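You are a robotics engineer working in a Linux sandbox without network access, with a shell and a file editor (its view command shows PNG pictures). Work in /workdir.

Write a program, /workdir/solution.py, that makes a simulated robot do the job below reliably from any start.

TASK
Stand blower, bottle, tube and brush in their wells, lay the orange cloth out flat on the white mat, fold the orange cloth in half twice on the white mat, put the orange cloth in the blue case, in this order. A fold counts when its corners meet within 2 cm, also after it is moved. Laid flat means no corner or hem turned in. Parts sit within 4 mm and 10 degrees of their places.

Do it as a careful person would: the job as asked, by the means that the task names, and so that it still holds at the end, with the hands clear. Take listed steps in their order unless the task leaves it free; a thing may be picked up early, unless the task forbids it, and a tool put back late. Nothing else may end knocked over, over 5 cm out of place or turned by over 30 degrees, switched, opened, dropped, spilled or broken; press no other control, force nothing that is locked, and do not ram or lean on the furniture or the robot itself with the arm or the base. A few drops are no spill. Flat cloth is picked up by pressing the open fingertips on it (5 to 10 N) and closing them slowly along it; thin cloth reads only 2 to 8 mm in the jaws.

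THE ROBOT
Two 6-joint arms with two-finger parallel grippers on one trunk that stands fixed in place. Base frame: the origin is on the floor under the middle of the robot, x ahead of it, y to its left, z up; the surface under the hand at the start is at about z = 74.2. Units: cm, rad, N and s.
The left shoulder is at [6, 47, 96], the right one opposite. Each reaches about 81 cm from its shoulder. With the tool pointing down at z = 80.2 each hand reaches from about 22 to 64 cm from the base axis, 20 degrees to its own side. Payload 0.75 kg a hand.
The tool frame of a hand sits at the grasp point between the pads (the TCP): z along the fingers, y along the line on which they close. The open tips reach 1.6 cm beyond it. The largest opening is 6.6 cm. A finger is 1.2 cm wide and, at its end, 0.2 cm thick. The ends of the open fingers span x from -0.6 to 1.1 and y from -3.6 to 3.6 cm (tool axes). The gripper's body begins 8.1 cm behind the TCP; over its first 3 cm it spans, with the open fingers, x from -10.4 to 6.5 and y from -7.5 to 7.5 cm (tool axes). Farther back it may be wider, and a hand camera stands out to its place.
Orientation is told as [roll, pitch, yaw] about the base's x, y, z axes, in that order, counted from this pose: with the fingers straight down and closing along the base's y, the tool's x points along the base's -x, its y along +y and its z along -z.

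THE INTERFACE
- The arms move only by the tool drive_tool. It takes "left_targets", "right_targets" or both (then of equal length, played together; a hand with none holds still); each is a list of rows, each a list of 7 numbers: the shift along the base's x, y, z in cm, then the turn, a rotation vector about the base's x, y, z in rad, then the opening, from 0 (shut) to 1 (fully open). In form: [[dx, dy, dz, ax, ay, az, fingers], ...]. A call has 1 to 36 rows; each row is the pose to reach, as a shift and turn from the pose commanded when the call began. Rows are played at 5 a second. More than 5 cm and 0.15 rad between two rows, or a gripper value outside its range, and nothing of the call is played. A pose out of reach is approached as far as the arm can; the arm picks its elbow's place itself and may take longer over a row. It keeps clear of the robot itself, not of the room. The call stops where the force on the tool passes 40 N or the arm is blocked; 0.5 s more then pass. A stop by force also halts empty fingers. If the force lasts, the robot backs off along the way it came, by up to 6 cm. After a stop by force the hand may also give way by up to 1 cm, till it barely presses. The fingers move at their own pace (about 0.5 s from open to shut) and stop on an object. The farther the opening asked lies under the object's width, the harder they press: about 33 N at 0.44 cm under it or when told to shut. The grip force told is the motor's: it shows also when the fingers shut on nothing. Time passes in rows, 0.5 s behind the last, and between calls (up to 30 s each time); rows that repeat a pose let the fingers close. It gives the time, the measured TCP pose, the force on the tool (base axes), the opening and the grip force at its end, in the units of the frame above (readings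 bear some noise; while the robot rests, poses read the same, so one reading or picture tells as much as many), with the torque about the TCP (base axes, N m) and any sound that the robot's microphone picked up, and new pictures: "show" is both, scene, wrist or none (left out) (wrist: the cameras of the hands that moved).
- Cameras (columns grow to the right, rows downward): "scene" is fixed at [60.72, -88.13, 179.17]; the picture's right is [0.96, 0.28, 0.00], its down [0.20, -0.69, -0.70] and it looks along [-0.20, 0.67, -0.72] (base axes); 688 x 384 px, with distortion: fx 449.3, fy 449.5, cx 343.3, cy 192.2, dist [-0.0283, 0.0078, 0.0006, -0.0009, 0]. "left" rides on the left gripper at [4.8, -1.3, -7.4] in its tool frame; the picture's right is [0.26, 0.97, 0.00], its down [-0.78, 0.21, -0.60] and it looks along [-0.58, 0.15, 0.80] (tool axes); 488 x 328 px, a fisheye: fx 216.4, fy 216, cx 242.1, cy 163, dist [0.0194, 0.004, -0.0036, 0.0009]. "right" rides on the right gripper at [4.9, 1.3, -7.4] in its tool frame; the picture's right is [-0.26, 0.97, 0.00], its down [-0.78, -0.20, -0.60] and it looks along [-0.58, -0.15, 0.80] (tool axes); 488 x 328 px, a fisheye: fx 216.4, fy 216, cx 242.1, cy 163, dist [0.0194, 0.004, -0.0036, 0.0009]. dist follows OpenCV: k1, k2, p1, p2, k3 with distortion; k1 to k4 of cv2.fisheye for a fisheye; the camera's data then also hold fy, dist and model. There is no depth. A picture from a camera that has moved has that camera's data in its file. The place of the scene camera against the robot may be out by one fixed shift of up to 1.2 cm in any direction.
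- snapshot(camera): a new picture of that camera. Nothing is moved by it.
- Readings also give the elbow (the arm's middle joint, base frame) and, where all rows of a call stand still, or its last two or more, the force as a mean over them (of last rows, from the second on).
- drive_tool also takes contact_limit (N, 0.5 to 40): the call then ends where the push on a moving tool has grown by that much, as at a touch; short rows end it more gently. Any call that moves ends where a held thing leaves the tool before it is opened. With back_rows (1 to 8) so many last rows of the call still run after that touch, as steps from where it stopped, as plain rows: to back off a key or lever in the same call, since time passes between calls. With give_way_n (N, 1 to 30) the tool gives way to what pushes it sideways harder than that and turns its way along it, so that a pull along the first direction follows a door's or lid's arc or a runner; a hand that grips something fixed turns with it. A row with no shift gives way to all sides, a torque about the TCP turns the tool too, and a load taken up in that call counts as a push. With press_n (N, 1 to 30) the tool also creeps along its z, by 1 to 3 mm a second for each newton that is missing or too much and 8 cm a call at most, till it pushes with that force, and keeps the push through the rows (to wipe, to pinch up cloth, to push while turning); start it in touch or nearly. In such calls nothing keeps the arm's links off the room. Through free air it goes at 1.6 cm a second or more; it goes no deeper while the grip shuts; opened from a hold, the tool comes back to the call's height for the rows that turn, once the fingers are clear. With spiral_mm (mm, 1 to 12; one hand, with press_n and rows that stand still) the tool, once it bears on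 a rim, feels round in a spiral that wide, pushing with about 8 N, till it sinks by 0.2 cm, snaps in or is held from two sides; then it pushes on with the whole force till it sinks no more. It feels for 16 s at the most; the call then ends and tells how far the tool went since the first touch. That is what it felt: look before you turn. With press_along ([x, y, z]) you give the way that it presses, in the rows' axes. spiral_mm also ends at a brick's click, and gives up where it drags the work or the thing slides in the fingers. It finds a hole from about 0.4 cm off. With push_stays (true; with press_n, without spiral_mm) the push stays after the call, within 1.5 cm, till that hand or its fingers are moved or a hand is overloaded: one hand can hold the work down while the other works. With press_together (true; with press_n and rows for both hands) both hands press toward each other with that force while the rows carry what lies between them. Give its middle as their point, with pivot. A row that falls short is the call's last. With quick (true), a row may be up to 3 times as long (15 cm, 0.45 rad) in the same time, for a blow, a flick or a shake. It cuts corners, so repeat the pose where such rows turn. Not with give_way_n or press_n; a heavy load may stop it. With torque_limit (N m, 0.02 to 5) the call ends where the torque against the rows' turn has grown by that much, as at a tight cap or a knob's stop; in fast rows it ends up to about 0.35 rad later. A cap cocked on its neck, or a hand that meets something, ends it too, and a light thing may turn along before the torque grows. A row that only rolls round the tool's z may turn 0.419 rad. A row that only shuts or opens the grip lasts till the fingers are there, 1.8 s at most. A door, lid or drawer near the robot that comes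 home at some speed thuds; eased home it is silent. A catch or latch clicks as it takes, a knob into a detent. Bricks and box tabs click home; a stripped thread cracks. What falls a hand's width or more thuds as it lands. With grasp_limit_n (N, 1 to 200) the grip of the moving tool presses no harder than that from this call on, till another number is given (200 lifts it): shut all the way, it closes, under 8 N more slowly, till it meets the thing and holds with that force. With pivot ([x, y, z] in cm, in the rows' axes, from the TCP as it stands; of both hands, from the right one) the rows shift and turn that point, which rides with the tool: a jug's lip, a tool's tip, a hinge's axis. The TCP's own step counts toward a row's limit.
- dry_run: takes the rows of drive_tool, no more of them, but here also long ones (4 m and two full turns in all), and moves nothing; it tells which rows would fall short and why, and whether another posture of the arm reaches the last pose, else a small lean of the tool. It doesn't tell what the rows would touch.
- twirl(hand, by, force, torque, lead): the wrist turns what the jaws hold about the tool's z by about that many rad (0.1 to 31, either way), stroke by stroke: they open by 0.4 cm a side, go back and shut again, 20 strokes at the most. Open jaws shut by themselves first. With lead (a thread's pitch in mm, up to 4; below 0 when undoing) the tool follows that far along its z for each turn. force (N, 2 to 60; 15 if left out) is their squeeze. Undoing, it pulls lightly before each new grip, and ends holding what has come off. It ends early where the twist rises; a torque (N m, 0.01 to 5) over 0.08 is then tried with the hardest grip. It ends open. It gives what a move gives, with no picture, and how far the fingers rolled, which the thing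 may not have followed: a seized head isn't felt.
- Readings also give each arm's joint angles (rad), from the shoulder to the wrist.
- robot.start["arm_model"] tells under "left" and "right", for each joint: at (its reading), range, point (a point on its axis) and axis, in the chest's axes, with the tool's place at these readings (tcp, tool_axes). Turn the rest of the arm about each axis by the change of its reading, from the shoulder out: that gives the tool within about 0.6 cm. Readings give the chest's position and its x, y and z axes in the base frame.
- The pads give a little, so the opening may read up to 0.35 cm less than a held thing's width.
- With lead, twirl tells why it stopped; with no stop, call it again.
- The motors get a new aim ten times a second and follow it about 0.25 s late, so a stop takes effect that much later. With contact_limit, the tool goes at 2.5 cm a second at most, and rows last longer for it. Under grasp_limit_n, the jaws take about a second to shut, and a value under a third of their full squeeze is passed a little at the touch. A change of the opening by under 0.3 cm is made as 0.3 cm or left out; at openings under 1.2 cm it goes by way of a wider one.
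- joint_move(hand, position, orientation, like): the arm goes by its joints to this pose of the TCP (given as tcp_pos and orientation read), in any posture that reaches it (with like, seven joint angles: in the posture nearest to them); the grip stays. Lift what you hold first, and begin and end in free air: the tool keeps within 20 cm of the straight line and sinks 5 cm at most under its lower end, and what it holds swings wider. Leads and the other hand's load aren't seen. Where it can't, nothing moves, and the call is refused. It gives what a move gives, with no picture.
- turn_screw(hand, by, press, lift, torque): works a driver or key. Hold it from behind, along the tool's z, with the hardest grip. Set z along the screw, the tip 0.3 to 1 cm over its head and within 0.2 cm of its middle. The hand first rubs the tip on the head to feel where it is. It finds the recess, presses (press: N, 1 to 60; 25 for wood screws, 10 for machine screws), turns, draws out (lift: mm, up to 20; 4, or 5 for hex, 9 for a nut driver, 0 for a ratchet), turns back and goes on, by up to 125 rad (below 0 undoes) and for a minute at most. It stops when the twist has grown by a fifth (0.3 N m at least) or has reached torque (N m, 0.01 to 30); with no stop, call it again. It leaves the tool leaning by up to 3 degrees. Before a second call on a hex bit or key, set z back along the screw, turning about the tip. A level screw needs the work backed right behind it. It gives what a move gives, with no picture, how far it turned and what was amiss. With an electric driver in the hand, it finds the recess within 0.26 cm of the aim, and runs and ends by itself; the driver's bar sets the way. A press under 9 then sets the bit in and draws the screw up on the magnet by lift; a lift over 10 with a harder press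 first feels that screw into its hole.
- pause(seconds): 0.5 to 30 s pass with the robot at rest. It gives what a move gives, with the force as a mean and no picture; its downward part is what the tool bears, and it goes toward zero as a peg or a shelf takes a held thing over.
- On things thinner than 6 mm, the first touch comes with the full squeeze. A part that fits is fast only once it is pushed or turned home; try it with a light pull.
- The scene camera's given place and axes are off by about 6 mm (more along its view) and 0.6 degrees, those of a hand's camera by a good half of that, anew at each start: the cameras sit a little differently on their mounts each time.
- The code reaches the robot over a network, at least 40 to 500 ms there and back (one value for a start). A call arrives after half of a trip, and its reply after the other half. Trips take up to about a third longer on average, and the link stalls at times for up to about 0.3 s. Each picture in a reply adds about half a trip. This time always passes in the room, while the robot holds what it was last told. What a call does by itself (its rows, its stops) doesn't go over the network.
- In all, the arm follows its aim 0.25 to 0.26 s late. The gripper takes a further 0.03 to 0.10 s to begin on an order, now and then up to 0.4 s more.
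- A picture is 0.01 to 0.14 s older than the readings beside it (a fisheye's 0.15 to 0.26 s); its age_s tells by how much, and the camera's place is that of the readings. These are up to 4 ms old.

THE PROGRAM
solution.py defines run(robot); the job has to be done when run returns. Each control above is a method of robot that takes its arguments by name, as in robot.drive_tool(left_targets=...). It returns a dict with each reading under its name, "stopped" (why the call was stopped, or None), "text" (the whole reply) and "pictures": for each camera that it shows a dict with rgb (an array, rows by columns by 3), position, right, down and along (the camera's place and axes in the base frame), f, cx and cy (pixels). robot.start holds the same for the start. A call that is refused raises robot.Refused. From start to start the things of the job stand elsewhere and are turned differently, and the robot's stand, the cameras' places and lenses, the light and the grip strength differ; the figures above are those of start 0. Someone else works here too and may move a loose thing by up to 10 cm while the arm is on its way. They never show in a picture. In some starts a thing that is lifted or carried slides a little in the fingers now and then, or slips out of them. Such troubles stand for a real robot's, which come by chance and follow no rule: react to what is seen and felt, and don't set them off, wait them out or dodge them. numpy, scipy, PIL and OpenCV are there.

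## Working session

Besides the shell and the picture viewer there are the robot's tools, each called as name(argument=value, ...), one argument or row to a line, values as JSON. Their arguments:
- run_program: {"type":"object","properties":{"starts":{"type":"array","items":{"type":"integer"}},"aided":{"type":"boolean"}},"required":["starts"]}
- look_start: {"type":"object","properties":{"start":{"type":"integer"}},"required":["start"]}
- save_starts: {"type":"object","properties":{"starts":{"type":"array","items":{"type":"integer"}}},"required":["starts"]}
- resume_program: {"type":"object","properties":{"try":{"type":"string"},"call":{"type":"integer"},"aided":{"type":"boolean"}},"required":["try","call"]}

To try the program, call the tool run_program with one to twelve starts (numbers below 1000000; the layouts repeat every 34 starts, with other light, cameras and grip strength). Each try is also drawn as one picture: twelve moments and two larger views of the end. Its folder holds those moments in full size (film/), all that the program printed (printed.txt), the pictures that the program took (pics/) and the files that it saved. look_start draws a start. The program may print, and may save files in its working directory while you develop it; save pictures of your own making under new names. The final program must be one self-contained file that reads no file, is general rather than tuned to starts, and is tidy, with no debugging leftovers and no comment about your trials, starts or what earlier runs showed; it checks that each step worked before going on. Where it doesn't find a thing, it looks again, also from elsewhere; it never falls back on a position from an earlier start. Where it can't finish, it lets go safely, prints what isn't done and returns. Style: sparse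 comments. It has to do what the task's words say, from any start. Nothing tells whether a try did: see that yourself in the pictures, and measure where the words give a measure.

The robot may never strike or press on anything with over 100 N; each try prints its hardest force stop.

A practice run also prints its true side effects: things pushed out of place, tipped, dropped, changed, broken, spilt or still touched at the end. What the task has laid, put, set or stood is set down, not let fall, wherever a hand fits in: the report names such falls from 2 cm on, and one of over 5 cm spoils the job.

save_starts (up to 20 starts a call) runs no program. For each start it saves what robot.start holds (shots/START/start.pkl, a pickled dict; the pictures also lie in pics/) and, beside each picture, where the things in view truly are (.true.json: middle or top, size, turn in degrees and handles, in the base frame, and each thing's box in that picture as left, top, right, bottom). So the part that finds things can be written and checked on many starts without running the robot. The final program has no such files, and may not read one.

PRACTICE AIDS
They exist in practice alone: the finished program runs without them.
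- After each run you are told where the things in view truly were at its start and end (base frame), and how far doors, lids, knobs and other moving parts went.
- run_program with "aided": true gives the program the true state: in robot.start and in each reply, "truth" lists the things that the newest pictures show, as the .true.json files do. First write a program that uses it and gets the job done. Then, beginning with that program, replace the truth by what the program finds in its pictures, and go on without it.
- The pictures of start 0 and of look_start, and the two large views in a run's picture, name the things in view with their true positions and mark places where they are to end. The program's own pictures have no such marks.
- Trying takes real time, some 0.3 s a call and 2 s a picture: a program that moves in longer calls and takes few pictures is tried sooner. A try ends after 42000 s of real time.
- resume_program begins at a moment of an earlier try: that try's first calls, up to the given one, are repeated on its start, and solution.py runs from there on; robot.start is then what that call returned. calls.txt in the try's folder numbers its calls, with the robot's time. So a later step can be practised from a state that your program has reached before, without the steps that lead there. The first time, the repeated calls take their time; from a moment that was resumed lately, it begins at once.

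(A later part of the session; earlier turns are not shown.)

View /workdir/v/a.png

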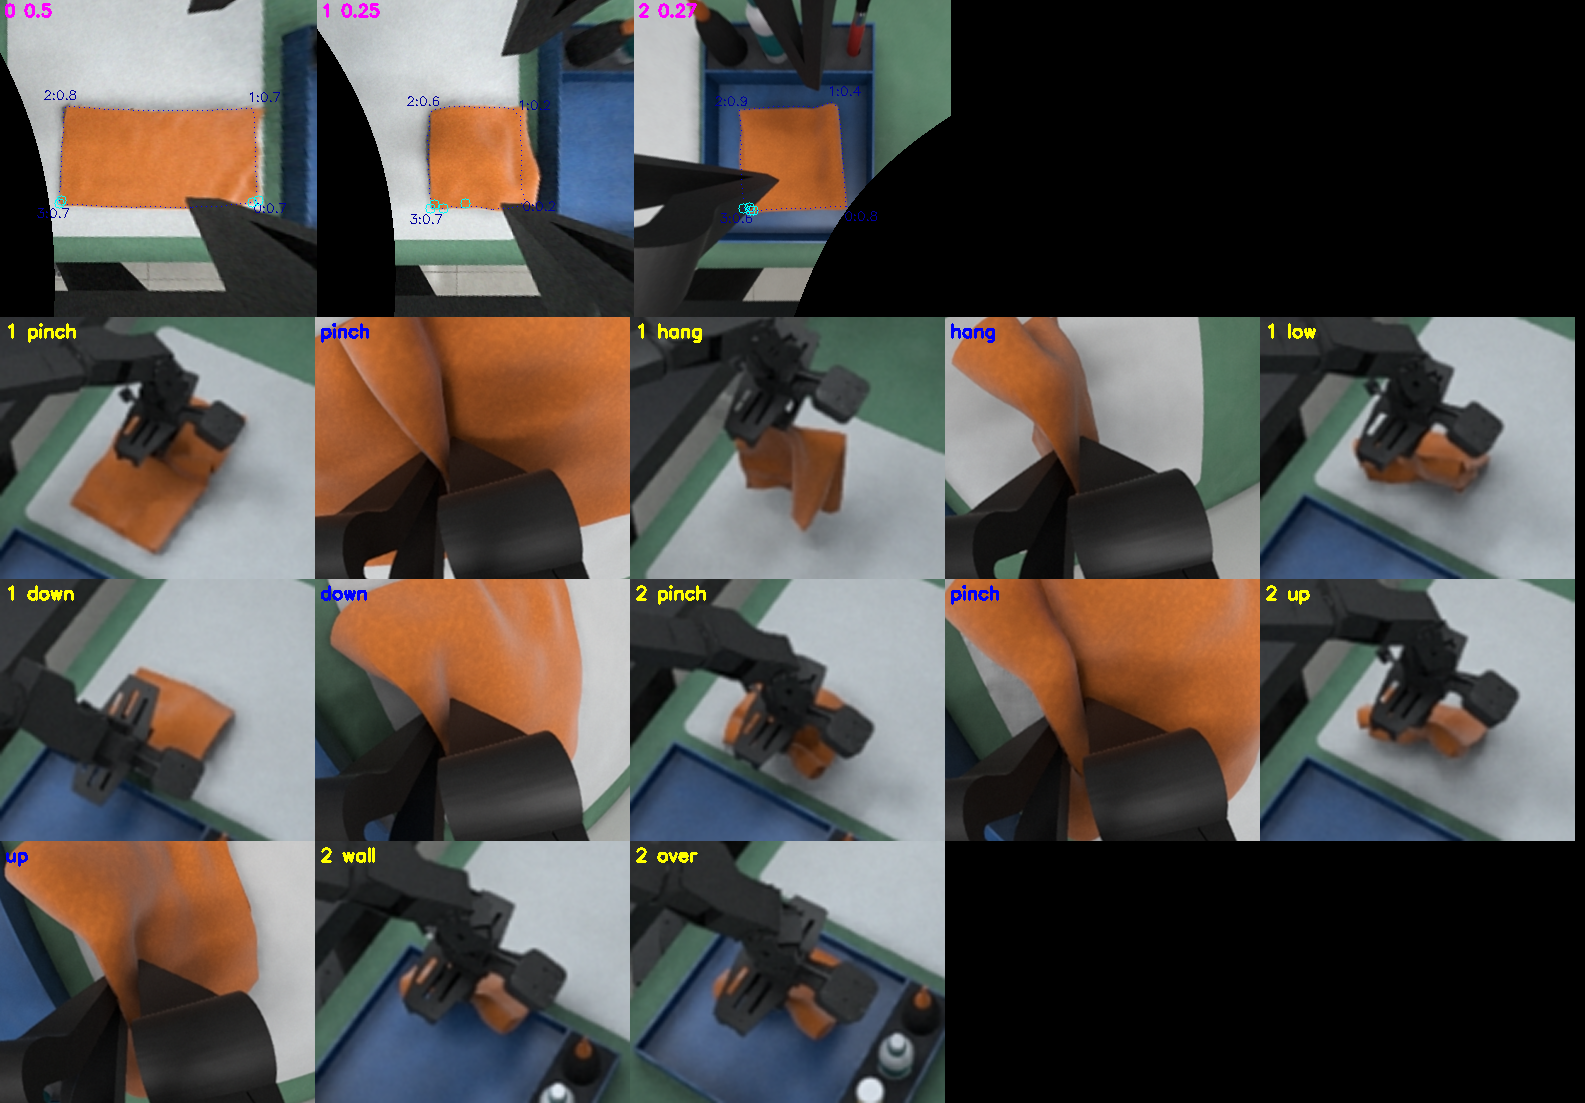

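```bash
cd /workdir && cat > e33.py <<'E'
def run(robot):
    e=Exp(robot,'/workdir/runs/029_start3/packed')
    def body(c):
        c.cloth_at=c.mat.point(-6,-3); o=seen(c,32); nr,fr,fl,nl=q=o.quad(); L,R=c.arms
        u=unit(fr+fl-nr-nl); v=np.cross(UP,u); m=q.mean(0)-.7*u
        g=Grip(m,bearing(v),6.5); assert c.can_take(R,g)
        c.pinch({R:g},9,200)
        def show(tag):
            o=cc(c)-m; t=R.tip-m
            log(tag,f'tip {t[1]:.1f} {t[2]:.1f} lean {np.arccos(-R.pose[1][2,2]):.2f}',' '.join(f'{i}:({a:.1f} {b:.1f} {z:.1f})' for i,(a,b,z) in enumerate(o)),pairs(c).max())
        def go(*w,lean=0,step=1.5,**k): c.draw({R:[(m+y*v+z*UP,g.closing) for y,z in w]},step=step,leans={R:lean*v},**k); show('')
        go((0,8),(12,18.5),rest=4)
        for w in [(11,16.5),(9,15),(7,13.5),(5,12),(3,10.5),(1,9),(-1,7.5),(-4,6),(-7,5),(-10,4.5),(-13.5,4)]: go(w)
        go((-14.5,2),lean=.5); snap(c,'down',R)
        log('again fast')
        go((-10,10),(-2,18.5),(12,18.5),rest=4)
        go((11,17),(0,9),(-4,6),step=4)
        go((-13.5,4)); go((-14.5,2),lean=.5); snap(c,'down',R)
        log('again low')
        go((-10,10),(-2,18.5),(12,18.5),rest=4)
        go((11,16.5),(3,10),(-2,4)); go((-7,2.5)); go((-14.5,2),lean=.5); snap(c,'down',R)
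    record(e.c,robot,body)
E
./build.sh e33.py
```

```text
(no output)
```

resume_program(
  try="045_start3",
  call=405,
  aided=true,
)

```text
start 3: the program ran to its end; ended at 768 s after 38 calls; force stops 0; side effects: ck cloth is still touched; picture: runs/052_start3/film.png
truly, at the start (base frame, cm): black air blower middle [65.7, 27.0, 79.4], turned -166.0 degrees; white spray bottle middle [56.9, 35.1, 79.1], turned 154.0 degrees; yellow swab tube middle [44.6, 55.5, 78.2], turned 93.0 degrees; red keyboard brush middle [54.5, 29.1, 78.6], turned -87.0 degrees; orange cloth middle [31.4, 35.8, 75.7], its own corners [[27.6, 35.3, 74.1], [34.2, 29.2, 74.1], [34.2, 30.2, 76.7], [34.9, 48.3, 74.2]], 24% lying open; white mat top [43.5, 6.0, 74.2], turned -90.0 degrees; blue case top [37.0, -27.5, 74.4], turned -90.0 degrees; blue case middle [40.2, -27.5, 75.5], turned -90.0 degrees
truly, at the end (base frame, cm): black air blower middle [51.3, -19.9, 79.8], turned 75.0 degrees; white spray bottle middle [51.5, -26.3, 79.5], turned 95.0 degrees; yellow swab tube middle [51.3, -31.6, 78.6], turned 29.0 degrees; red keyboard brush middle [51.4, -36.6, 79.0], turned -137.0 degrees; orange cloth middle [35.2, -7.0, 75.5], its own corners [[29.6, 1.3, 74.6], [29.3, -2.5, 74.3], [27.2, -0.8, 74.5], [29.7, -1.4, 74.3]], 25% lying open; white mat top [43.5, 6.0, 74.2], turned -90.0 degrees; blue case top [36.8, -27.9, 74.4], turned -90.0 degrees; blue case middle [40.0, -27.9, 75.5], turned -90.0 degrees
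```

```bash
cd /workdir && python3 both.py | head -80
```

```text
runs/052_start3
SEEN 0 698.8 area 434 True (0.5, 75.7) 0:0.68*0 1:0.82 2:0.79 3:0.75*1
   sides [14.61 28.93 14.96 30.09] [1.06 0.08 0.21 0.55] 0.49 pairs [29.8   0.69 29.4   0.85 30.21 29.  ] own [[29.4, -12.6, 74.3], [29.3, 17.2, 74.3], [28.9, 17.6, 74.7], [29.1, -11.8, 74.3]] open 0.5 top 75.7
  down [ 0.16  0.08  0.17 74.41 12.2 ]
  closing None [(0.35, 6.9)]
  pinched [(0.35, 6.4)] 720.8 own [[28.7, -9.5, 74.3], [28.7, 14.0, 74.3], [28.3, 14.1, 74.9], [28.6, -8.7, 74.4]] open 0.41 top 78.0
 tip 11.6 16.7 lean 0.61 0:(-2.5 12.3 2.2) 1:(-3.3 12.1 4.2) 2:(-4.9 13.8 4.5) 3:(-2.6 11.9 3.6) 3.65
 tip 10.9 16.8 lean 0.58 0:(-2.4 11.4 2.3) 1:(-3.1 11.3 4.3) 2:(-4.6 12.9 4.6) 3:(-2.5 11.1 3.7) 3.52
 tip 9.1 15.0 lean 0.48 0:(-2.9 9.5 0.7) 1:(-3.5 9.4 2.7) 2:(-5.0 11.1 3.0) 3:(-2.9 9.2 2.1) 3.5
 tip 7.0 13.6 lean 0.37 0:(-3.6 8.2 0.1) 1:(-3.8 6.5 1.3) 2:(-5.4 8.2 1.4) 3:(-3.1 6.5 0.7) 2.94
 tip 5.0 12.2 lean 0.29 0:(-3.6 8.2 0.1) 1:(-4.0 5.4 0.1) 2:(-5.7 7.0 0.2) 3:(-3.2 5.9 0.3) 2.83
 tip 2.9 10.6 lean 0.18 0:(-3.6 8.3 0.1) 1:(-4.0 5.4 0.1) 2:(-6.4 7.1 0.1) 3:(-3.1 5.9 0.6) 3.55
 tip 1.0 9.0 lean 0.10 0:(-3.6 8.3 0.1) 1:(-3.8 5.6 0.1) 2:(-6.6 7.2 0.1) 3:(-3.1 5.8 0.5) 3.79
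 tip -1.1 6.9 lean 0.00 0:(-4.1 8.2 0.1) 1:(-4.6 5.6 0.1) 2:(-6.9 7.6 0.1) 3:(-3.7 5.7 0.1) 3.72
 tip -3.9 6.0 lean 0.01 0:(-4.5 7.0 0.3) 1:(-5.1 3.9 0.1) 2:(-7.4 5.8 0.1) 3:(-4.3 4.4 0.1) 3.4
 tip -7.1 5.1 lean 0.00 0:(-5.2 4.4 0.3) 1:(-5.8 1.0 0.1) 2:(-8.0 2.7 0.1) 3:(-5.0 1.8 0.1) 3.46
 tip -9.8 4.5 lean 0.00 0:(-5.3 1.9 0.4) 1:(-5.9 -1.5 0.1) 2:(-8.1 0.2 0.1) 3:(-5.1 -0.6 0.1) 3.47
 tip -13.5 4.1 lean 0.01 0:(-5.3 -1.6 0.4) 1:(-6.0 -5.0 0.1) 2:(-8.1 -3.3 0.1) 3:(-5.1 -4.2 0.1) 3.48
 tip -14.5 2.3 lean 0.50 0:(-5.2 -1.7 0.4) 1:(-5.9 -5.1 0.1) 2:(-8.0 -3.5 0.1) 3:(-5.1 -4.2 0.1) 3.48
again fast
 tip 11.9 18.3 lean 0.64 0:(-1.4 13.5 3.8) 1:(-2.4 12.4 6.8) 2:(-4.2 13.8 5.9) 3:(-1.5 11.7 5.6) 3.51
 tip -3.9 5.9 lean 0.00 0:(-4.5 7.4 0.3) 1:(-5.1 4.0 0.1) 2:(-7.3 5.8 0.3) 3:(-4.1 3.8 0.1) 3.78
 tip -13.6 4.2 lean 0.01 0:(-5.2 -1.4 0.3) 1:(-5.8 -4.9 0.1) 2:(-7.9 -3.2 0.2) 3:(-4.9 -4.8 0.1) 3.56
 tip -14.2 2.1 lean 0.51 0:(-5.2 -1.4 0.3) 1:(-5.8 -4.9 0.1) 2:(-7.9 -3.2 0.1) 3:(-4.9 -4.8 0.1) 3.56
again low
 tip 11.7 18.4 lean 0.64 0:(-1.5 14.4 4.0) 1:(-2.2 12.2 6.5) 2:(-4.0 13.6 6.0) 3:(-1.4 11.6 5.9) 3.4
 tip -2.0 3.7 lean 0.01 0:(-4.0 10.7 0.3) 1:(-4.7 7.2 0.1) 2:(-6.7 9.3 0.2) 3:(-4.2 7.0 0.1) 3.71
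 tip -7.0 2.7 lean 0.00 0:(-4.8 5.9 0.3) 1:(-5.3 2.4 0.1) 2:(-7.4 4.3 0.2) 3:(-4.8 3.0 0.1) 3.54
 tip -14.4 2.2 lean 0.51 0:(-5.5 -1.2 0.4) 1:(-5.8 -5.0 0.1) 2:(-7.9 -3.4 0.3) 3:(-5.4 -3.9 0.1) 3.82
```

```bash
cd /workdir && for r in 036 037 038 039 040 041 042; do d=$(ls -d runs/${r}_*|head -1); echo "== $d"; sed -n '/^def run(robot)/,$p' $d/solution.py 2>/dev/null | tail -25 | cut -c1-220; sed -n '/SEEN 0/,$p' $d/log.txt | cut -c1-200 | head -24; done 2>&1 | head -220; ls runs/036_*
```

```text
== runs/036_start3
def run(robot):
    e=Exp(robot,'/workdir/runs/029_start3/packed')
    def body(c):
        c.cloth_at=c.mat.point(2,0)
        c.first_fold(seen(c)); c.second_fold(seen(c)); seen(c,27)
    record(e.c,robot,body)
SEEN 0 646.0 area 842 True (0.98, 75.7) 0:0.05*3 1:0.78*0 2:0.81*1 3:0.65*2
   sides [29.27 29.53 29.5  28.22] [1.63 0.66 0.01 0.65] 0.85 pairs [29.41 29.21 28.23 27.57 41.52 39.32] own [[60.5, -9.4, 74.5], [61.1, 20.0, 74.8], [31.9, 20.7, 74.8], [33.0, -7.5, 74.3]] open 0.98
  down [ 0.01 -0.11  0.12 74.35  8.5 ] [ 0.03  0.08 -0.07 74.27  7.  ]
  pinched [(0.25, 17.6), (0.23, 17.6)] 656.6 own [[58.9, -9.5, 74.4], [59.4, 20.2, 74.7], [33.5, 20.8, 74.8], [34.3, -7.7, 74.3]] open 0.89 top 76.6
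  hang own [[29.1, -9.7, 78.2], [28.6, 19.3, 77.7], [27.2, 19.4, 77.9], [28.8, -8.8, 79.9]] open 0.11 top 93.1 2.58 [0.25, 0.23]
  down own [[36.6, -9.9, 74.3], [36.2, 19.9, 74.3], [35.8, 20.0, 74.7], [37.4, -8.8, 74.6]] open 0.48 top 77.0 3.9
SEEN 1 674.9 area 425 True (0.5, 75.8) 0:0.79*0 1:0.68 2:0.61 3:0.75*1
   sides [14.29 28.94 14.87 29.79] [0.97 0.13 0.23 0.75] 0.77 pairs [29.8   0.65 28.74  1.5  29.91 28.63] own [[36.5, -9.9, 74.3], [36.1, 19.9, 74.3], [35.7, 20.0, 74.8], [37.3, -8.7, 74.7]] open 0.5 
gap 1.68 [(7.3750335696526435), (1.5122255118819226)] [([ 0.12,  0.  , -0.99]), ([ 0.56,  0.  , -0.83])]
  down [ 0.05 -0.12 -0.29 74.5  11.2 ] [ 0.36  0.39 -0.64 74.64  7.3 ]
  down [ 0.17 -0.07 -0.3  74.47  9.6 ] [ 0.03  0.07 -0.25 74.67  8.1 ]
  pinched [(0.2, 32.7), (0.2, 33.3)] 694.0 own [[35.5, -8.1, 74.3], [37.3, 19.7, 74.3], [36.2, 18.2, 75.0], [36.1, -6.3, 74.6]] open 0.46 top 76.4
  hang own [[51.8, 10.8, 74.3], [47.9, 17.5, 74.3], [34.7, 17.9, 79.5], [38.1, 16.4, 78.9]] open 0.13 top 93.1 6.86 [0.2, 0.2]
  down own [[52.3, 7.9, 74.3], [53.1, 13.5, 77.0], [35.4, 8.1, 74.3], [38.2, 5.6, 75.3]] open 0.32 top 79.4 1.55
SEEN 2 714.1 area 279 True (0.35, 79.3) 0:0.66 1:0.02 2:0.75 3:0.60*2
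   sides [14.97 19.64 23.17 12.99] [ 0.4   0.51  2.77 -0.23] 1.54 pairs [ 6.09 19.1   3.46 14.41 16.93 17.29] own [[52.3, 8.0, 74.3], [53.3, 13.2, 77.3], [35.4, 7.1, 74.6], [38.2, 5.1, 75.0]] open 0.3
== runs/037_start3
def run(robot):
    e=Exp(robot,'/workdir/runs/029_start3/packed')
    def body(c):
        c.cloth_at=c.mat.point(2,0); o=seen(c); m=o.quad().mean(0); H=np.pi/2
        for y,w,F,rows in ((0,4.5,14,6),(-8,4.5,5,6),(8,4.5,9,18),(-4,4.5,22,6),(4,6.4,9,8)):
            trial(c,c.right,m+[0,y,0],H,w,F,rows)
        seen(c)
    record(e.c,robot,body)
SEEN 0 676.6 area 424 True (0.5, 75.8) 0:0.84*0 1:0.75 2:0.80 3:0.67*1
   sides [14.29 29.03 14.87 29.72] [1.04 0.18 0.23 0.76] 0.77 pairs [29.8   0.65 28.74  1.5  29.91 28.63] own [[36.5, -9.9, 74.3], [36.1, 19.9, 74.3], [35.7, 20.0, 74.8], [37.3, -8.7, 74.7]] open 0.5 
FAILED 676.6 Traceback (most recent call last):
  File "solution.py", line 2019, in record
    try: body(c)
         ~~~~^^^
  File "solution.py", line 2102, in body
    trial(c,c.right,m+[0,y,0],H,w,F,rows)
    ~~~~~^^^^^^^^^^^^^^^^^^^^^^^^^^^^^^^^
  File "solution.py", line 2085, in trial
    g=Grip(point,closing,w,drift,lean); assert c.can_take(arm,g)
                                               ~~~~~~~~~~^^^^^^^
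AssertionError

== runs/038_start3
def run(robot):
    e=Exp(robot,'/workdir/runs/029_start3/packed')
    def body(c):
        c.cloth_at=c.mat.point(2,0); o=seen(c); m=o.quad().mean(0); H=np.pi/2
        for y,w,F,rows in ((0,4.5,14,6),(-8,4.5,5,6),(8,4.5,9,18),(-4,4.5,22,6),(4,6.4,9,8)):
            trial(c,c.left,m+[0,y+2,0],-H,w,F,rows)
        seen(c)
    record(e.c,robot,body)
SEEN 0 676.6 area 425 True (0.5, 75.8) 0:0.77*0 1:0.71 2:0.77 3:0.71*1
   sides [14.29 29.02 14.87 29.74] [1.07 0.14 0.25 0.75] 0.79 pairs [29.8   0.65 28.74  1.5  29.91 28.63] own [[36.5, -9.9, 74.3], [36.1, 19.9, 74.3], [35.7, 20.0, 74.8], [37.3, -8.7, 74.7]] open 0.5 
  down [ 0.25 -0.28  1.02 74.36 19.4 ]
  down [-0.05 -0.14  0.01 74.33 17.1 ]
STOP 12 stopped in row 2 (left hand): the held thing left the tool; the commanded pose is now the measured one
TRIAL  w 4.5 F 14 rows 6 z 74.33 f 17.1 open 2.98 0.23 0.23 stopped in row 2 (left hand): the held thing left the tool; the commanded pose is now the measured one dt 7.5 moved [-1.4  0.9  2.8 -1.4]
  down [ 0.3  -0.21  0.13 74.58  7.6 ]
TRIAL  w 4.5 F 5 rows 6 z 74.58 f 7.6 open 0.17 0.17 0.17 None dt 3.2 moved [ 0.2  0.5  0.7 -0.9]
  down [-0.01  0.03  0.06 74.39 12.7 ]
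STOP 37 stopped in row 16 (left hand): the held thing left the tool; the commanded pose is now the measured one
TRIAL  w 4.5 F 9 rows 18 z 74.39 f 12.7 open 0.47 0.2 0.2 stopped in row 16 (left hand): the held thing left the tool; the commanded pose is now the measured one dt 7.1 moved [0.  0.2 0.3 0. ]
  down [ 0.17 -0.39  0.73 74.37 23.6 ]
  down [ 0.8  -0.62  1.76 74.49 19.8 ]
  down [-0.84  0.67 -2.48 74.48 19.9 ]
TRIAL  w 4.5 F 22 rows 6 z 74.48 f 19.9 open 0.23 0.23 0.23 None dt 7.4 moved [ 0.   0.  -0.2  0. ]
  down [ 0.23 -0.14  0.13 74.37 10.7 ]
TRIAL  w 6.4 F 9 rows 8 z 74.37 f 10.7 open 0.93 0.93 0.8 None dt 5.1 moved [-1.3  1.9  2.2 -1.2]
SEEN 1 803.3 area 403 True (0.48, 76.0) 0:0.82*0 1:0.76 2:0.87 3:0.02*1 4:0.00*2
   sides [14.59 27.13 14.69 28.44] [0.14 0.35 0.22 1.94] 0.55 pairs [28.95  3.65 25.2   1.79 25.95 28.09] own [[33.6, -5.3, 74.3], [37.4, 23.4, 74.3], [35.1, 20.6, 74.7], [35.2, -4.6, 74.7]] open 0.48
== runs/039_start3
def run(robot):
    e=Exp(robot,'/workdir/runs/029_start3/packed')
    def body(c):
        c.cloth_at=c.mat.point(2,0); o=seen(c)
        fold2(c,o,6.5,8); seen(c,27)
    record(e.c,robot,body)
SEEN 0 676.6 area 425 True (0.5, 75.8) 0:0.77*0 1:0.71 2:0.77 3:0.71*1
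   sides [14.29 29.03 14.87 29.74] [1.07 0.14 0.25 0.75] 0.79 pairs [29.8   0.65 28.74  1.5  29.91 28.63] own [[36.5, -9.9, 74.3], [36.1, 19.9, 74.3], [35.7, 20.0, 74.8], [37.3, -8.7, 74.7]] open 0.5 
  down [ 0.11 -0.13 -0.31 74.55 10.7 ] [ 0.24  0.39 -0.39 74.71  9.6 ]
  down [ 0.26 -0.2  -0.47 74.47  9.8 ] [ 0.17 -0.04 -0.33 74.63 10.1 ]
  closing None [0.42, 0.97]
  pinched [(0.42, 11.6), (0.97, 32.9)] 703.7 own [[36.3, -7.3, 74.3], [38.5, 18.4, 74.3], [38.2, 18.5, 74.9], [37.2, -5.8, 74.7]] open 0.41 top 77.1
  hang own [[41.7, 16.7, 77.3], [41.7, 18.1, 77.5], [37.2, 18.0, 79.3], [39.5, 15.5, 80.3]] open 0.11 top 94.7 6.72 [0.35, 0.93]
  down own [[42.9, 8.7, 74.6], [42.9, 8.2, 74.3], [37.2, 8.2, 74.7], [39.6, 4.7, 75.4]] open 0.26 top 78.2 1.16
SEEN 1 724.0 area 235 True (0.29, 77.6) 0:0.70 1:0.14 2:0.08 3:0.08*1 4:0.73*2
   sides [14.97 14.29 16.52 17.15] [0.5  0.95 1.6  3.  ] 2.2 pairs [1.03 6.06 3.62 5.7  6.36 5.8 ] own [[43.3, 7.6, 75.4], [42.9, 7.9, 74.5], [37.3, 5.6, 74.7], [39.8, 3.1, 75.5]] open 0.29 top 77.6
== runs/040_start3
def run(robot):
    e=Exp(robot,'/workdir/runs/029_start3/packed')
    def body(c):
        c.cloth_at=c.mat.point(2,0); o=seen(c); q=o.quad(); H=np.pi/2; L,R=c.arms
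        near,far=(q[0]+q[3])/2,(q[1]+q[2])/2
        g=Grip(far-[2,0,0],H,5.5); assert c.can_take(L,g)
        eye=R.hand(near+[-1.5,0,4.5],H,np.array([.45,0,0]))
        c.pinch({L:g},8,200); c.go(R,(eye[0]+[-3,-5,6],eye[1]),eye,grip=1.0); snap(c,'0',R,L)
        for h in (3,6,9,12):
            c.draw({L:[(g.point+h*UP,H)]},step=1); log(h,ct(c),L.opening); snap(c,str(h),R)
    record(e.c,robot,body)
SEEN 0 676.6 area 425 True (0.5, 75.8) 0:0.77*0 1:0.71 2:0.77 3:0.71*1
   sides [14.29 29.02 14.87 29.74] [1.07 0.14 0.25 0.75] 0.79 pairs [29.8   0.65 28.74  1.5  29.91 28.63] own [[36.5, -9.9, 74.3], [36.1, 19.9, 74.3], [35.7, 20.0, 74.8], [37.3, -8.7, 74.7]] open 0.5 
  down [ 0.1  -0.13 -0.31 74.49 10.4 ]
  closing None [0.33]
  pinched [(0.33, 32.9)] 695.2 own [[39.7, -9.9, 74.3], [38.0, 19.0, 74.3], [37.8, 18.6, 75.4], [40.5, -8.4, 74.7]] open 0.43 top 77.1
3 own [[40.1, -9.8, 74.3], [38.1, 19.1, 74.3], [37.7, 18.8, 74.9], [40.9, -8.2, 74.8]] open 0.42 top 79.0 0.3
6 own [[41.0, -8.6, 74.3], [39.0, 17.9, 74.3], [38.6, 17.6, 74.9], [41.5, -6.7, 74.7]] open 0.37 top 82.4 0.3
9 own [[41.8, -6.2, 74.3], [40.2, 15.4, 74.3], [39.8, 15.1, 74.9], [42.3, -4.3, 74.6]] open 0.29 top 85.4 0.3
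12 own [[43.2, -3.1, 74.3], [41.8, 12.1, 74.3], [41.2, 13.2, 74.6], [42.9, -0.4, 74.5]] open 0.19 top 88.3 0.3
== runs/041_start3
def run(robot):
    e=Exp(robot,'/workdir/runs/029_start3/packed')
    def body(c):
        c.cloth_at=c.mat.point(2,0); o=seen(c); q=o.quad(); H=np.pi/2; L,R=c.arms
        g=Grip(q.mean(0)-[1,0,0],H,6.5); assert c.can_take(L,g)
        c.pinch({L:g},9,200); snap(c,'pinch',L)
        def go(*w): c.draw({L:[(g.point+[0,y,z],H) for y,z in w]},step=1.5,rest=3)
        go((0,17),(14,17)); log(ct(c),L.opening); snap(c,'hang',L)
        go((12.5,13),(8,10),(-2,3.5),(-6,1)); log(ct(c),L.opening); snap(c,'down',L)
        c.release({L:np.array([0,-4,0.])}); seen(c,27)
    record(e.c,robot,body)
SEEN 0 676.6 area 425 True (0.5, 75.8) 0:0.77*0 1:0.71 2:0.77 3:0.71*1
   sides [14.29 29.03 14.87 29.74] [1.07 0.14 0.25 0.75] 0.79 pairs [29.8   0.65 28.74  1.5  29.91 28.63] own [[36.5, -9.9, 74.3], [36.1, 19.9, 74.3], [35.7, 20.0, 74.8], [37.3, -8.7, 74.7]] open 0.5 
  down [ 0.07 -0.13 -0.53 74.38 13.2 ]
  closing None [0.4]
  pinched [(0.4, 5.4)] 699.0 own [[35.9, -7.3, 74.3], [35.6, 16.4, 74.3], [35.2, 16.2, 75.0], [36.9, -6.0, 74.7]] open 0.4 top 79.0
own [[36.5, 16.9, 77.0], [35.8, 17.9, 78.5], [34.6, 20.4, 79.1], [37.0, 17.3, 79.0]] open 0.08 top 92.9 0.38
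own [[36.8, 11.6, 74.4], [35.9, 11.1, 74.3], [35.5, 11.2, 74.7], [38.0, 8.6, 74.9]] open 0.23 top 79.5 0.4
SEEN 1 719.7 area 229 True (0.28, 76.2) 0:0.01 1:0.76 2:0.85 3:0.79 4:0.00*0
   sides [14.92 14.63 16.09 15.78] [0.4  0.17 0.41 2.36] 1.38 pairs [2.83 1.77 3.66 3.2  4.18 2.83] own [[36.9, 11.6, 74.4], [35.4, 9.2, 74.3], [34.5, 8.4, 75.6], [38.1, 8.7, 75.0]] open 0.28 top 76.2
== runs/042_start3
def run(robot):
    e=Exp(robot,'/workdir/runs/029_start3/packed')
    def body(c):
        c.cloth_at=c.mat.point(0,0); H=np.pi/2; L,R=c.arms; p=L.tip
        c.trace({L:[(p+[0,0,1.3],H)]},step=1); log(ct(c))
        c.fingers({L:.3},grasp_limit_n=200); log(ct(c)); snap(c,'open',L)
        c.trace({L:[(p+[0,-4,2.3],H),(p+[0,-4,9],H)]},step=1)
        o=seen(c,27); c.park(L)
        try: c.locate_case()
        except Trouble as ex: log(ex)
        stow(c,o)
    record(e.c,robot,body)
SEEN 0 720.2 area 218 True (0.27, 76.5) 0:0.49 1:0.75 2:0.27 3:0.00*0 4:0.01*1
   sides [15.17 13.65 15.49 14.9 ] [0.27 0.01 0.53 1.63] 0.41 pairs [1.98 1.2  3.35 3.14 2.77 2.98] own [[36.9, 11.3, 74.4], [35.5, 9.9, 74.3], [34.9, 9.6, 75.3], [38.0, 8.4, 74.9]] open 0.27 top 76.5
  case [ 36.72 -27.96  -0.  ] 0.55
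  case [ 36.72 -27.96  -0.  ] 0.55
  case [ 36.68 -27.85  -0.01] 0.5
  case [ 36.68 -27.85  -0.01] 0.52
  case [ 36.66 -27.99  -0.01] 0.8
lean [ 0.08 -0.   -1.  ]
  down [ 0.14  0.13  0.6  74.51  7.6 ]
  closing None [0.68]
  pinched [(0.68, 12.5)] 746.5 own [[37.0, 11.1, 74.4], [35.7, 9.6, 74.4], [35.1, 9.2, 75.4], [38.2, 8.2, 75.0]] open 0.23 top 77.1
hang own [[29.4, -11.2, 77.6], [29.6, -10.5, 78.9], [29.3, -8.1, 79.5], [31.5, -11.6, 79.5]] open 0.07 top 91.8 0.47
wall own [[28.9, -18.6, 74.5], [29.0, -19.8, 74.6], [28.7, -19.7, 75.1], [30.8, -21.1, 74.7]] open 0.16 top 83.7 0.47
down own [[29.7, -22.6, 74.5], [29.6, -23.8, 74.7], [29.3, -23.7, 75.5], [31.2, -25.3, 74.7]] open 0.23 top 78.6 0.45
free own [[29.7, -22.6, 74.5], [29.6, -23.8, 74.7], [29.3, -23.8, 75.6], [31.2, -25.3, 74.7]] open 0.26 top 76.9
[1.22 0.95 2.58 3.1  1.68 2.19] own [[29.7, -22.6, 74.5], [29.6, -23.8, 74.7], [29.3, -23.8, 75.6], [31.2, -25.3, 74.7]] open 0.26 top 76.9
calls.txt
film
film.png
log.txt
notes.pkl
pics
printed.txt
sheet.png
shots.pkl
solution.py
```

```bash
cd /workdir && cat > t4.py <<'E'
from lib import *
c=restore(Job,None,'/workdir/runs/029_start3/packed'); L,R=c.arms
print(L.limits, L.shoulder, R.shoulder, c.mat.centre)
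def P(a,tip,closing,lean): return a.leaning(np.array(tip,float),closing,np.array([lean],float))
H=np.pi/2
for sp in (10.6,11.8,12.6):
  for lf in (0,.28):
    out=[]
    for ln in (0,.1,.2,.3,.4,.5,.6):
        far=P(R,(42.3,0,74.2),H,(lf,0,0)); near=P(L,(42.3-sp,0,74.2),-H,(ln+1e-6,0,0)); near2=P(L,(42.3-sp,0,74.2),H,(ln+1e-6,0,0))
        out.append((ln,round(hands_gap(far[0],near[0]),1),round(hands_gap(far[0],near2[0]),1),round(c.room(near[0]),1)))
    print(sp,lf,out)
near=P(L,(30.5,0,74.2),-H,(.2,0,0)); print(near[0][1], L.inverse(*near[0]))
E
python3 t4.py; grep -n "def room" -A14 src/d_items.py; grep -n "def take_turn" -A14 src/d_items.py;  grep -n "def viewpoint" -A28 src/d_items.py
```

```text
[[-3.05  3.05]
 [-1.82  1.22]
 [ 0.03  3.11]
 [-3.05  3.05]
 [-1.83  2.2 ]
 [-3.05  3.05]] [ 6.   47.02 95.99] [  5.98 -46.98  95.99] [43.39  6.06 74.2 ]
10.6 0 [(0, np.float64(-2.9), np.float64(-3.2), np.float64(3.0)), (0.1, np.float64(-1.8), np.float64(-2.2), np.float64(2.1)), (0.2, np.float64(-0.6), np.float64(-1.5), np.float64(1.3)), (0.3, np.float64(0.5), np.float64(-0.5), np.float64(0.6)), (0.4, np.float64(1.6), np.float64(0.6), np.float64(-0.8)), (0.5, np.float64(2.8), np.float64(1.8), np.float64(-2.2)), (0.6, np.float64(3.9), np.float64(3.0), np.float64(-2.8))]
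10.6 0.28 [(0, np.float64(-3.3), np.float64(-4.7), np.float64(3.0)), (0.1, np.float64(-3.0), np.float64(-5.7), np.float64(2.1)), (0.2, np.float64(-2.3), np.float64(-4.3), np.float64(1.3)), (0.3, np.float64(-1.4), np.float64(-2.8), np.float64(0.6)), (0.4, np.float64(-0.5), np.float64(-1.6), np.float64(-0.8)), (0.5, np.float64(0.5), np.float64(-0.8), np.float64(-2.2)), (0.6, np.float64(1.4), np.float64(0.4), np.float64(-2.8))]
11.8 0 [(0, np.float64(-1.7), np.float64(-2.9), np.float64(1.8)), (0.1, np.float64(-0.6), np.float64(-2.2), np.float64(0.9)), (0.2, np.float64(0.5), np.float64(-1.1), np.float64(0.1)), (0.3, np.float64(1.7), np.float64(0.2), np.float64(-0.6)), (0.4, np.float64(2.8), np.float64(1.4), np.float64(-1.1)), (0.5, np.float64(4.0), np.float64(2.7), np.float64(-2.4)), (0.6, np.float64(5.1), np.float64(4.0), np.float64(-4.0))]
11.8 0.28 [(0, np.float64(-3.3), np.float64(-5.5), np.float64(1.8)), (0.1, np.float64(-2.5), np.float64(-4.7), np.float64(0.9)), (0.2, np.float64(-1.5), np.float64(-3.2), np.float64(0.1)), (0.3, np.float64(-0.5), np.float64(-1.7), np.float64(-0.6)), (0.4, np.float64(0.6), np.float64(-0.8), np.float64(-1.1)), (0.5, np.float64(1.6), np.float64(0.2), np.float64(-2.4)), (0.6, np.float64(2.6), np.float64(1.4), np.float64(-4.0))]
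12.6 0 [(0, np.float64(-0.9), np.float64(-3.0), np.float64(1.0)), (0.1, np.float64(0.2), np.float64(-1.9), np.float64(0.1)), (0.2, np.float64(1.3), np.float64(-0.6), np.float64(-0.7)), (0.3, np.float64(2.5), np.float64(0.7), np.float64(-1.4)), (0.4, np.float64(3.6), np.float64(2.1), np.float64(-1.9)), (0.5, np.float64(4.7), np.float64(3.4), np.float64(-2.4)), (0.6, np.float64(5.9), np.float64(4.7), np.float64(-4.0))]
12.6 0.28 [(0, np.float64(-2.9), np.float64(-5.0), np.float64(1.0)), (0.1, np.float64(-1.9), np.float64(-3.9), np.float64(0.1)), (0.2, np.float64(-0.8), np.float64(-2.4), np.float64(-0.7)), (0.3, np.float64(0.2), np.float64(-1.0), np.float64(-1.4)), (0.4, np.float64(1.3), np.float64(-0.2), np.float64(-1.9)), (0.5, np.float64(2.3), np.float64(0.8), np.float64(-2.4)), (0.6, np.float64(3.4), np.float64(2.1), np.float64(-4.0))]
[[ 0.98  0.    0.2 ]
 [ 0.   -1.    0.  ]
 [ 0.2   0.   -0.98]] [ 1.17  0.83  1.34 -0.23  0.91 -1.81]
135:    def room(self, pose):
136-        """How far the hand's body keeps from the table, the case, the walls and the robot's stand."""
137-        corners = pose[0] + HAND_CORNERS @ pose[1].T
138-        x, y = self.mat.local(corners).T
139-        below = np.where(self.case.gap(corners) < 5, Case.RIM - 1.5, TABLE_Z) if self.case else Case.RIM
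140-        stand = np.maximum(corners[:, 0] - STAND_X, corners[:, 2] - STAND_Z)
141-        return min(FAR_WALL - x.max(), SIDE_WALL - y.max(), np.min(corners[:, 2] - below), stand.min())
142-
143-    def obstacles(self, but=None):
144-        return np.vstack([self.heap] + [item.spheres() for item in self.items if item is not but and item.foot is not None])
145-
146-    @staticmethod
147-    def opening_for(item):
148-        return min(FULL_OPEN, item.width + 2.2)
149-
35:    def take_turn(self, arm):
36-        other = self.left if arm is self.right else self.right
37-        if norm(other.pose[0] - self.home(other)[0]) > 3:
38-            self.park(other)
39-
40-    def rise(self, arm, z=89.0):
41-        p, R = arm.pose
42-        if p[2] < z - 0.5:
43-            self.go(arm, (at_height(p, z), R))
44-
45-    def viewpoint(self, arm, target, height, swing=0.0, back=0.25, dip=0.42):
46-        """A pose from which the target shows well clear of the fingers, or None."""
47-        yaw = bearing(target - arm.shoulder) + swing
48-        for back in np.arange(back, 1.6, 0.1):
49-            R = attitude(yaw, max(np.arctan(back) - dip, -0.15))
45:    def viewpoint(self, arm, target, height, swing=0.0, back=0.25, dip=0.42):
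46-        """A pose from which the target shows well clear of the fingers, or None."""
47-        yaw = bearing(target - arm.shoulder) + swing
48-        for back in np.arange(back, 1.6, 0.1):
49-            R = attitude(yaw, max(np.arctan(back) - dip, -0.15))
50-            pose = at_height(target - back * height * heading(yaw), TABLE_Z + height) - R @ arm.mount[0], R
51-            if arm.reaches(pose) and self.room(pose) > 1:
52-                return pose
53-        return None
54-
55-    def look_at(self, arm, target, height=27.0, swing=0.0):
56-        pose = self.viewpoint(arm, target, height, swing)
57-        if pose is None:
58-            return None
59-        self.take_turn(arm)
60-        self.rise(arm)
61-        self.go(arm, pose, grip=1.0, step=3.5, rest=2)
62-        return self.look(arm)
63-
64-    def lookouts(self, last=None):
65-        """Pictures of the place where a thing was last, then of the whole table."""
66-        places = [] if last is None else [(last, 27, 0.5), (last, 27, -0.5)]
67-        places += [(self.mat.point(x, y), 36, swing) for x, y, swing in (
68-            (12, 34, 0), (8, 24, 0.6), (12, 44, -0.6), (-10, 40, 0), (0, 0, 0), (0, -30, 0), (15, -15, 0.5), (-12, -48, 0))]
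69-        for target, height, swing in places:
70-            view = self.look_at(min(self.arms, key=lambda arm: norm(target - arm.shoulder) + 14 * arm.side), target, height, swing)
71-            if view:
72-                yield view
73-
```

```bash
cd /workdir && cat >> dev.py <<'E'
def two(c,o,hem=2.0,fold=1.2,lean=.45,flip=0,end=1.0,press=9,back=.5,shift=0,low=2.0):
    nr,fr,fl,nl=q=o.quad(); L,R=c.arms
    u=unit(fr+fl-nr-nl); v=np.cross(UP,u); near,far=(nr+nl)/2+shift*v,(fr+fl)/2+shift*v
    G={R:Grip(near+hem*u,bearing(v)+flip*np.pi,6.5,lean=lean*u),L:Grip(far-fold*u,bearing(v),6.5)}
    assert all(c.can_take(a,g) for a,g in G.items())
    log('gap',hands_gap(G[L].pose,G[R].pose),[g.pose[1][:,2] for g in G.values()])
    c.pinch(G,press,200,0); rel(c,'pinch'); snap(c,'pinch',R)
    m=(G[L].point+G[R].point)/2; P={a:m+.98*(g.point-m) for a,g in G.items()}; e=end-m[1]
    def go(*w,b=0,**k): c.draw({a:[(P[a]+y*v+z*UP,g.closing) for y,z in w] for a,g in G.items()},step=1.5,leans={R:lean*u+b*v},**k)
    go((0,8)); rel(c,'up'); snap(c,'up',R)
    go((3,15),(e+17,15.5),rest=4); rel(c,'hang'); snap(c,'hang',R)
    go((e+15.5,12.5),(e+11,9.5),(e+4,4.5)); rel(c,'low')
    go((e,low),b=back); rel(c,'down'); snap(c,'down',R)
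    c.release({R:-3*v+2.5*UP,L:-3*v+2.5*UP},{R:lean*u+back*v}); rel(c,'free')
    c.cloth_at=m+(e+5)*v
    return seen(c,27)
E
cat > e34.py <<'E'
def run(robot):
    e=Exp(robot,'/workdir/runs/029_start3/packed')
    def body(c):
        c.cloth_at=c.mat.point(-6,-3); o=seen(c,32)
        two(c,o,end=2.0)
    record(e.c,robot,body)
E
./build.sh e34.py
```

```text
(no output)
```

resume_program(
  try="045_start3",
  call=405,
  aided=true,
)

```text
start 3: the program ran to its end; ended at 699 s after 3 calls; force stops 0; side effects: none; picture: runs/053_start3/film.png
truly, at the start (base frame, cm): black air blower middle [65.7, 27.0, 79.4], turned -166.0 degrees; white spray bottle middle [56.9, 35.1, 79.1], turned 154.0 degrees; yellow swab tube middle [44.6, 55.5, 78.2], turned 93.0 degrees; red keyboard brush middle [54.5, 29.1, 78.6], turned -87.0 degrees; orange cloth middle [31.4, 35.8, 75.7], its own corners [[27.6, 35.3, 74.1], [34.2, 29.2, 74.1], [34.2, 30.2, 76.7], [34.9, 48.3, 74.2]], 24% lying open; white mat top [43.5, 6.0, 74.2], turned -90.0 degrees; blue case top [37.0, -27.5, 74.4], turned -90.0 degrees; blue case middle [40.2, -27.5, 75.5], turned -90.0 degrees
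truly, at the end (base frame, cm): black air blower middle [51.3, -19.9, 79.8], turned 75.0 degrees; white spray bottle middle [51.5, -26.3, 79.5], turned 95.0 degrees; yellow swab tube middle [51.3, -31.6, 78.6], turned 29.0 degrees; red keyboard brush middle [51.4, -36.6, 79.0], turned -137.0 degrees; orange cloth middle [35.8, 2.5, 74.5], its own corners [[29.4, -12.6, 74.3], [29.3, 17.2, 74.3], [28.9, 17.6, 74.7], [29.1, -11.8, 74.3]], 50% lying open; white mat top [43.5, 6.0, 74.2], turned -90.0 degrees; blue case top [36.8, -27.9, 74.4], turned -90.0 degrees; blue case middle [40.0, -27.9, 75.5], turned -90.0 degrees
FAILED AssertionError()
```

```bash
cd /workdir && python3 both.py | head -80
```

```text
runs/053_start3
SEEN 0 698.8 area 434 True (0.5, 75.7) 0:0.68*0 1:0.82 2:0.79 3:0.75*1
   sides [14.61 28.93 14.96 30.09] [1.06 0.08 0.21 0.55] 0.49 pairs [29.8   0.69 29.4   0.85 30.21 29.  ] own [[29.4, -12.6, 74.3], [29.3, 17.2, 74.3], [28.9, 17.6, 74.7], [29.1, -11.8, 74.3]] open 0.5 top 75.7
FAILED 698.8 Traceback (most recent call last):
  File "solution.py", line 2204, in record
    try: body(c)
         ~~~~^^^
  File "solution.py", line 2383, in body
    two(c,o,end=2.0)
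    ~~~^^^^^^^^^^^^^
  File "solution.py", line 2367, in two
    assert all(c.can_take(a,g) for a,g in G.items())
           ~~~^^^^^^^^^^^^^^^^^^^^^^^^^^^^^^^^^^^^^^
AssertionError
```

View /workdir/v/a.png

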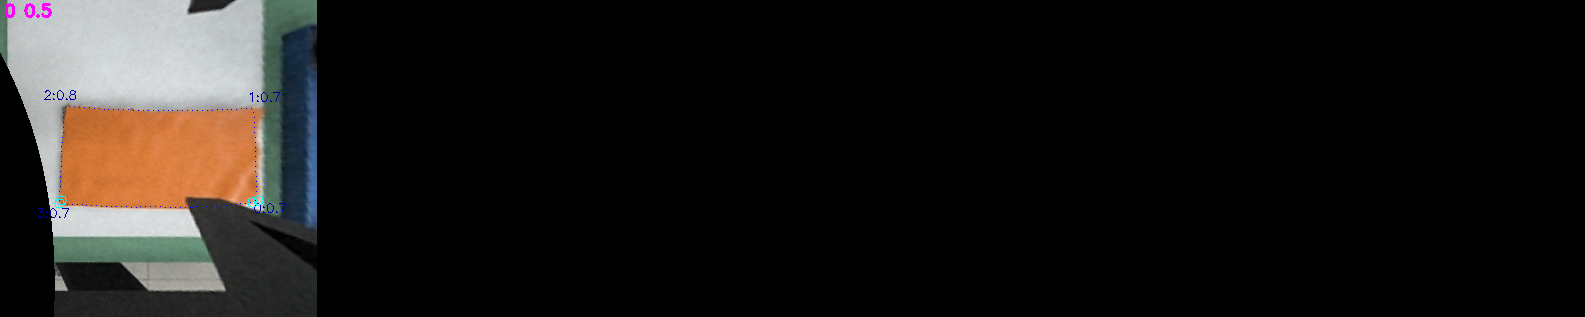

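```bash
cd /workdir && grep -n "HAND_CORNERS =" -A3 src/*.py; cat > t4.py <<'E'
from lib import *
c=restore(Job,None,'/workdir/runs/029_start3/packed'); L,R=c.arms
n=load('runs/053_start3/note00'); o=Outline(n['views'],n['centre'])
nr,fr,fl,nl=q=o.quad(); print(q,L.errors[6:9],R.errors[6:9])
u=unit(fr+fl-nr-nl); v=np.cross(UP,u); near,far=(nr+nl)/2,(fr+fl)/2
for lean in (.3,.45,.6):
  for flip in (0,1):
    G={R:Grip(near+2*u,bearing(v)+flip*np.pi,6.5,lean=lean*u),L:Grip(far-1.2*u,bearing(v),6.5)}
    print(lean,flip,[(c.can_take(a,g),g.pose and (round(c.room(g.pose),1),round(a.reach(g.pose),1),round(a.reach((g.pose[0]+5*UP,g.pose[1])),1),g.pose[1][:,2])) for a,g in G.items()],hands_gap(*[g.pose for g in G.values()]))
E
python3 t4.py
```

```text
src/d_items.py:6:HAND_CORNERS = np.array([*itertools.product((-10.4, 6.5), (-7.5, 7.5), (-8.1, -12, -16, -20)), (7.5, 0, -6.5)])
src/d_items.py-7-
src/d_items.py-8-
src/d_items.py-9-class Lost(Trouble):
[[ 28.3  -12.4   74.2 ]
 [ 42.92 -11.97  74.2 ]
 [ 43.23  17.    74.2 ]
 [ 28.3   17.72  74.2 ]] [ 0.    0.   -0.05] [-0.93 -0.14 -0.11]
0.3 0 [(True, (np.float64(2.3), np.float64(53.3), np.float64(53.4), array([ 0.3 , -0.  , -0.96]))), (True, (np.float64(8.3), np.float64(57.2), np.float64(57.4), array([ 0., -0., -1.])))] 0.0037938759018683044
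0.3 1 [(np.False_, (np.float64(-0.8), np.float64(53.3), np.float64(53.4), array([ 0.3 , -0.  , -0.96]))), (True, (np.float64(8.3), np.float64(57.2), np.float64(57.4), array([ 0., -0., -1.])))] 1.4584743989774651
0.45 0 [(np.False_, (np.float64(0.7), np.float64(52.4), np.float64(52.4), array([ 0.43, -0.  , -0.9 ]))), (True, (np.float64(8.3), np.float64(57.2), np.float64(57.4), array([ 0., -0., -1.])))] 1.9052932987406956
0.45 1 [(np.False_, (np.float64(-1.6), np.float64(52.4), np.float64(52.4), array([ 0.43, -0.  , -0.9 ]))), (True, (np.float64(8.3), np.float64(57.2), np.float64(57.4), array([ 0., -0., -1.])))] 3.1603359459790497
0.6 0 [(np.False_, (np.float64(-0.6), np.float64(51.7), np.float64(51.6), array([ 0.56, -0.01, -0.83]))), (True, (np.float64(8.3), np.float64(57.2), np.float64(57.4), array([ 0., -0., -1.])))] 3.8365593172517105
0.6 1 [(np.False_, (np.float64(-4.0), np.float64(51.7), np.float64(51.6), array([ 0.56, -0.01, -0.83]))), (True, (np.float64(8.3), np.float64(57.2), np.float64(57.4), array([ 0., -0., -1.])))] 4.830141039839482
```

```bash
cd /workdir && sed -i 's/two(c,o,end=2.0)/two(c,o,end=2.0,lean=.4)/' e34.py && ./build.sh e34.py
```

```text
(no output)
```

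resume_program(
  try="045_start3",
  call=405,
  aided=true,
)

```text
start 3: the program ran to its end; ended at 738 s after 28 calls; force stops 0; side effects: none; picture: runs/054_start3/film.png
truly, at the start (base frame, cm): black air blower middle [65.7, 27.0, 79.4], turned -166.0 degrees; white spray bottle middle [56.9, 35.1, 79.1], turned 154.0 degrees; yellow swab tube middle [44.6, 55.5, 78.2], turned 93.0 degrees; red keyboard brush middle [54.5, 29.1, 78.6], turned -87.0 degrees; orange cloth middle [31.4, 35.8, 75.7], its own corners [[27.6, 35.3, 74.1], [34.2, 29.2, 74.1], [34.2, 30.2, 76.7], [34.9, 48.3, 74.2]], 24% lying open; white mat top [43.5, 6.0, 74.2], turned -90.0 degrees; blue case top [37.0, -27.5, 74.4], turned -90.0 degrees; blue case middle [40.2, -27.5, 75.5], turned -90.0 degrees
truly, at the end (base frame, cm): black air blower middle [51.3, -19.9, 79.8], turned 75.0 degrees; white spray bottle middle [51.5, -26.3, 79.5], turned 95.0 degrees; yellow swab tube middle [51.3, -31.6, 78.6], turned 29.0 degrees; red keyboard brush middle [51.4, -36.6, 79.0], turned -137.0 degrees; orange cloth middle [36.3, 6.6, 74.7], its own corners [[32.1, 15.9, 74.3], [29.2, 13.6, 74.3], [28.9, 13.9, 74.6], [29.4, 12.6, 74.4]], 27% lying open; white mat top [43.5, 6.0, 74.2], turned -90.0 degrees; blue case top [36.8, -27.9, 74.4], turned -90.0 degrees; blue case middle [40.0, -27.9, 75.5], turned -90.0 degrees
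```

```bash
cd /workdir && python3 both.py | head -80
```

```text
runs/054_start3
SEEN 0 698.8 area 434 True (0.5, 75.7) 0:0.68*0 1:0.82 2:0.79 3:0.75*1
   sides [14.61 28.93 14.96 30.09] [1.06 0.08 0.21 0.55] 0.49 pairs [29.8   0.69 29.4   0.85 30.21 29.  ] own [[29.4, -12.6, 74.3], [29.3, 17.2, 74.3], [28.9, 17.6, 74.7], [29.1, -11.8, 74.3]] open 0.5 top 75.7
gap 1.27 [([ 0.39, -0.  , -0.92]), ([ 0., -0., -1.])]
  down [-0.01  0.27  0.67 74.72 12.  ] [-0.08  0.06 -0.29 74.39  9.7 ]
  closing None [(0.35, 33.5), (0.9, 20.4)]
  pinched [(0.35, 33.4), (0.9, 20.3)] 714.0 own [[29.1, -10.0, 74.3], [29.3, 14.9, 74.3], [28.8, 14.6, 74.7], [28.8, -8.5, 74.3]] open 0.41 top 77.0
pinch mid [28.89  2.81] 0:(0.1 -12.8 0.1) 1:(0.3 12.2 0.1) 2:(-0.2 11.8 0.5) 3:(-0.2 -11.2 0.1) pairs [24.9   0.71 23.1   1.53 24.61 23.41] [(0.9, 20.3), (0.35, 33.4)] top 77.0
up mid [29.32  1.56] 0:(1.4 -9.9 0.1) 1:(-0.8 9.2 0.1) 2:(-1.3 9.0 0.7) 3:(0.8 -8.3 0.1) pairs [19.23  0.81 17.44  1.71 19.1  17.57] [(0.3, 33.3), (0.35, 33.2)] top 83.7
hang mid [30.22 19.23] 0:(2.0 -2.4 1.5) 1:(-0.7 0.9 4.4) 2:(-1.5 2.8 4.9) 3:(0.3 -1.4 3.8) pairs [5.16 2.12 4.7  3.03 7.13 2.58] [(0.3, 33.1), (0.35, 32.7)] top 92.5
low mid [29.39 15.76] 0:(1.8 0.1 0.1) 1:(-0.4 0.2 0.1) 2:(-1.3 0.6 1.3) 3:(-0.1 -0.9 0.5) pairs [2.2  1.55 2.08 2.18 3.36 1.21] [(0.3, 32.8), (0.35, 32.9)] top 81.3
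down mid [29.79 14.03] 0:(2.2 1.8 0.1) 1:(-0.7 -0.4 0.1) 2:(-1.0 -0.1 0.4) 3:(-0.5 -1.4 0.2) pairs [3.64 0.52 1.41 4.19 3.73 1.02] [(0.3, 32.8), (0.35, 32.7)] top 78.6
free mid [29.79 14.06] 0:(2.2 1.9 0.1) 1:(-0.7 -0.4 0.1) 2:(-1.0 -0.1 0.4) 3:(-0.5 -1.4 0.2) pairs [3.7  0.52 1.41 4.26 3.79 1.02] [] top 76.5
SEEN 1 737.4 area 224 True (0.27, 76.5) 0:0.70 1:0.59 2:0.18 3:0.00*0 4:0.18*1
   sides [15.01 13.67 15.61 16.66] [0.48 0.53 0.58 2.4 ] 1.55 pairs [3.7  0.52 1.41 4.26 3.79 1.02] own [[32.1, 15.9, 74.3], [29.2, 13.6, 74.3], [28.9, 13.9, 74.6], [29.4, 12.6, 74.4]] open 0.27 top 76.5
```

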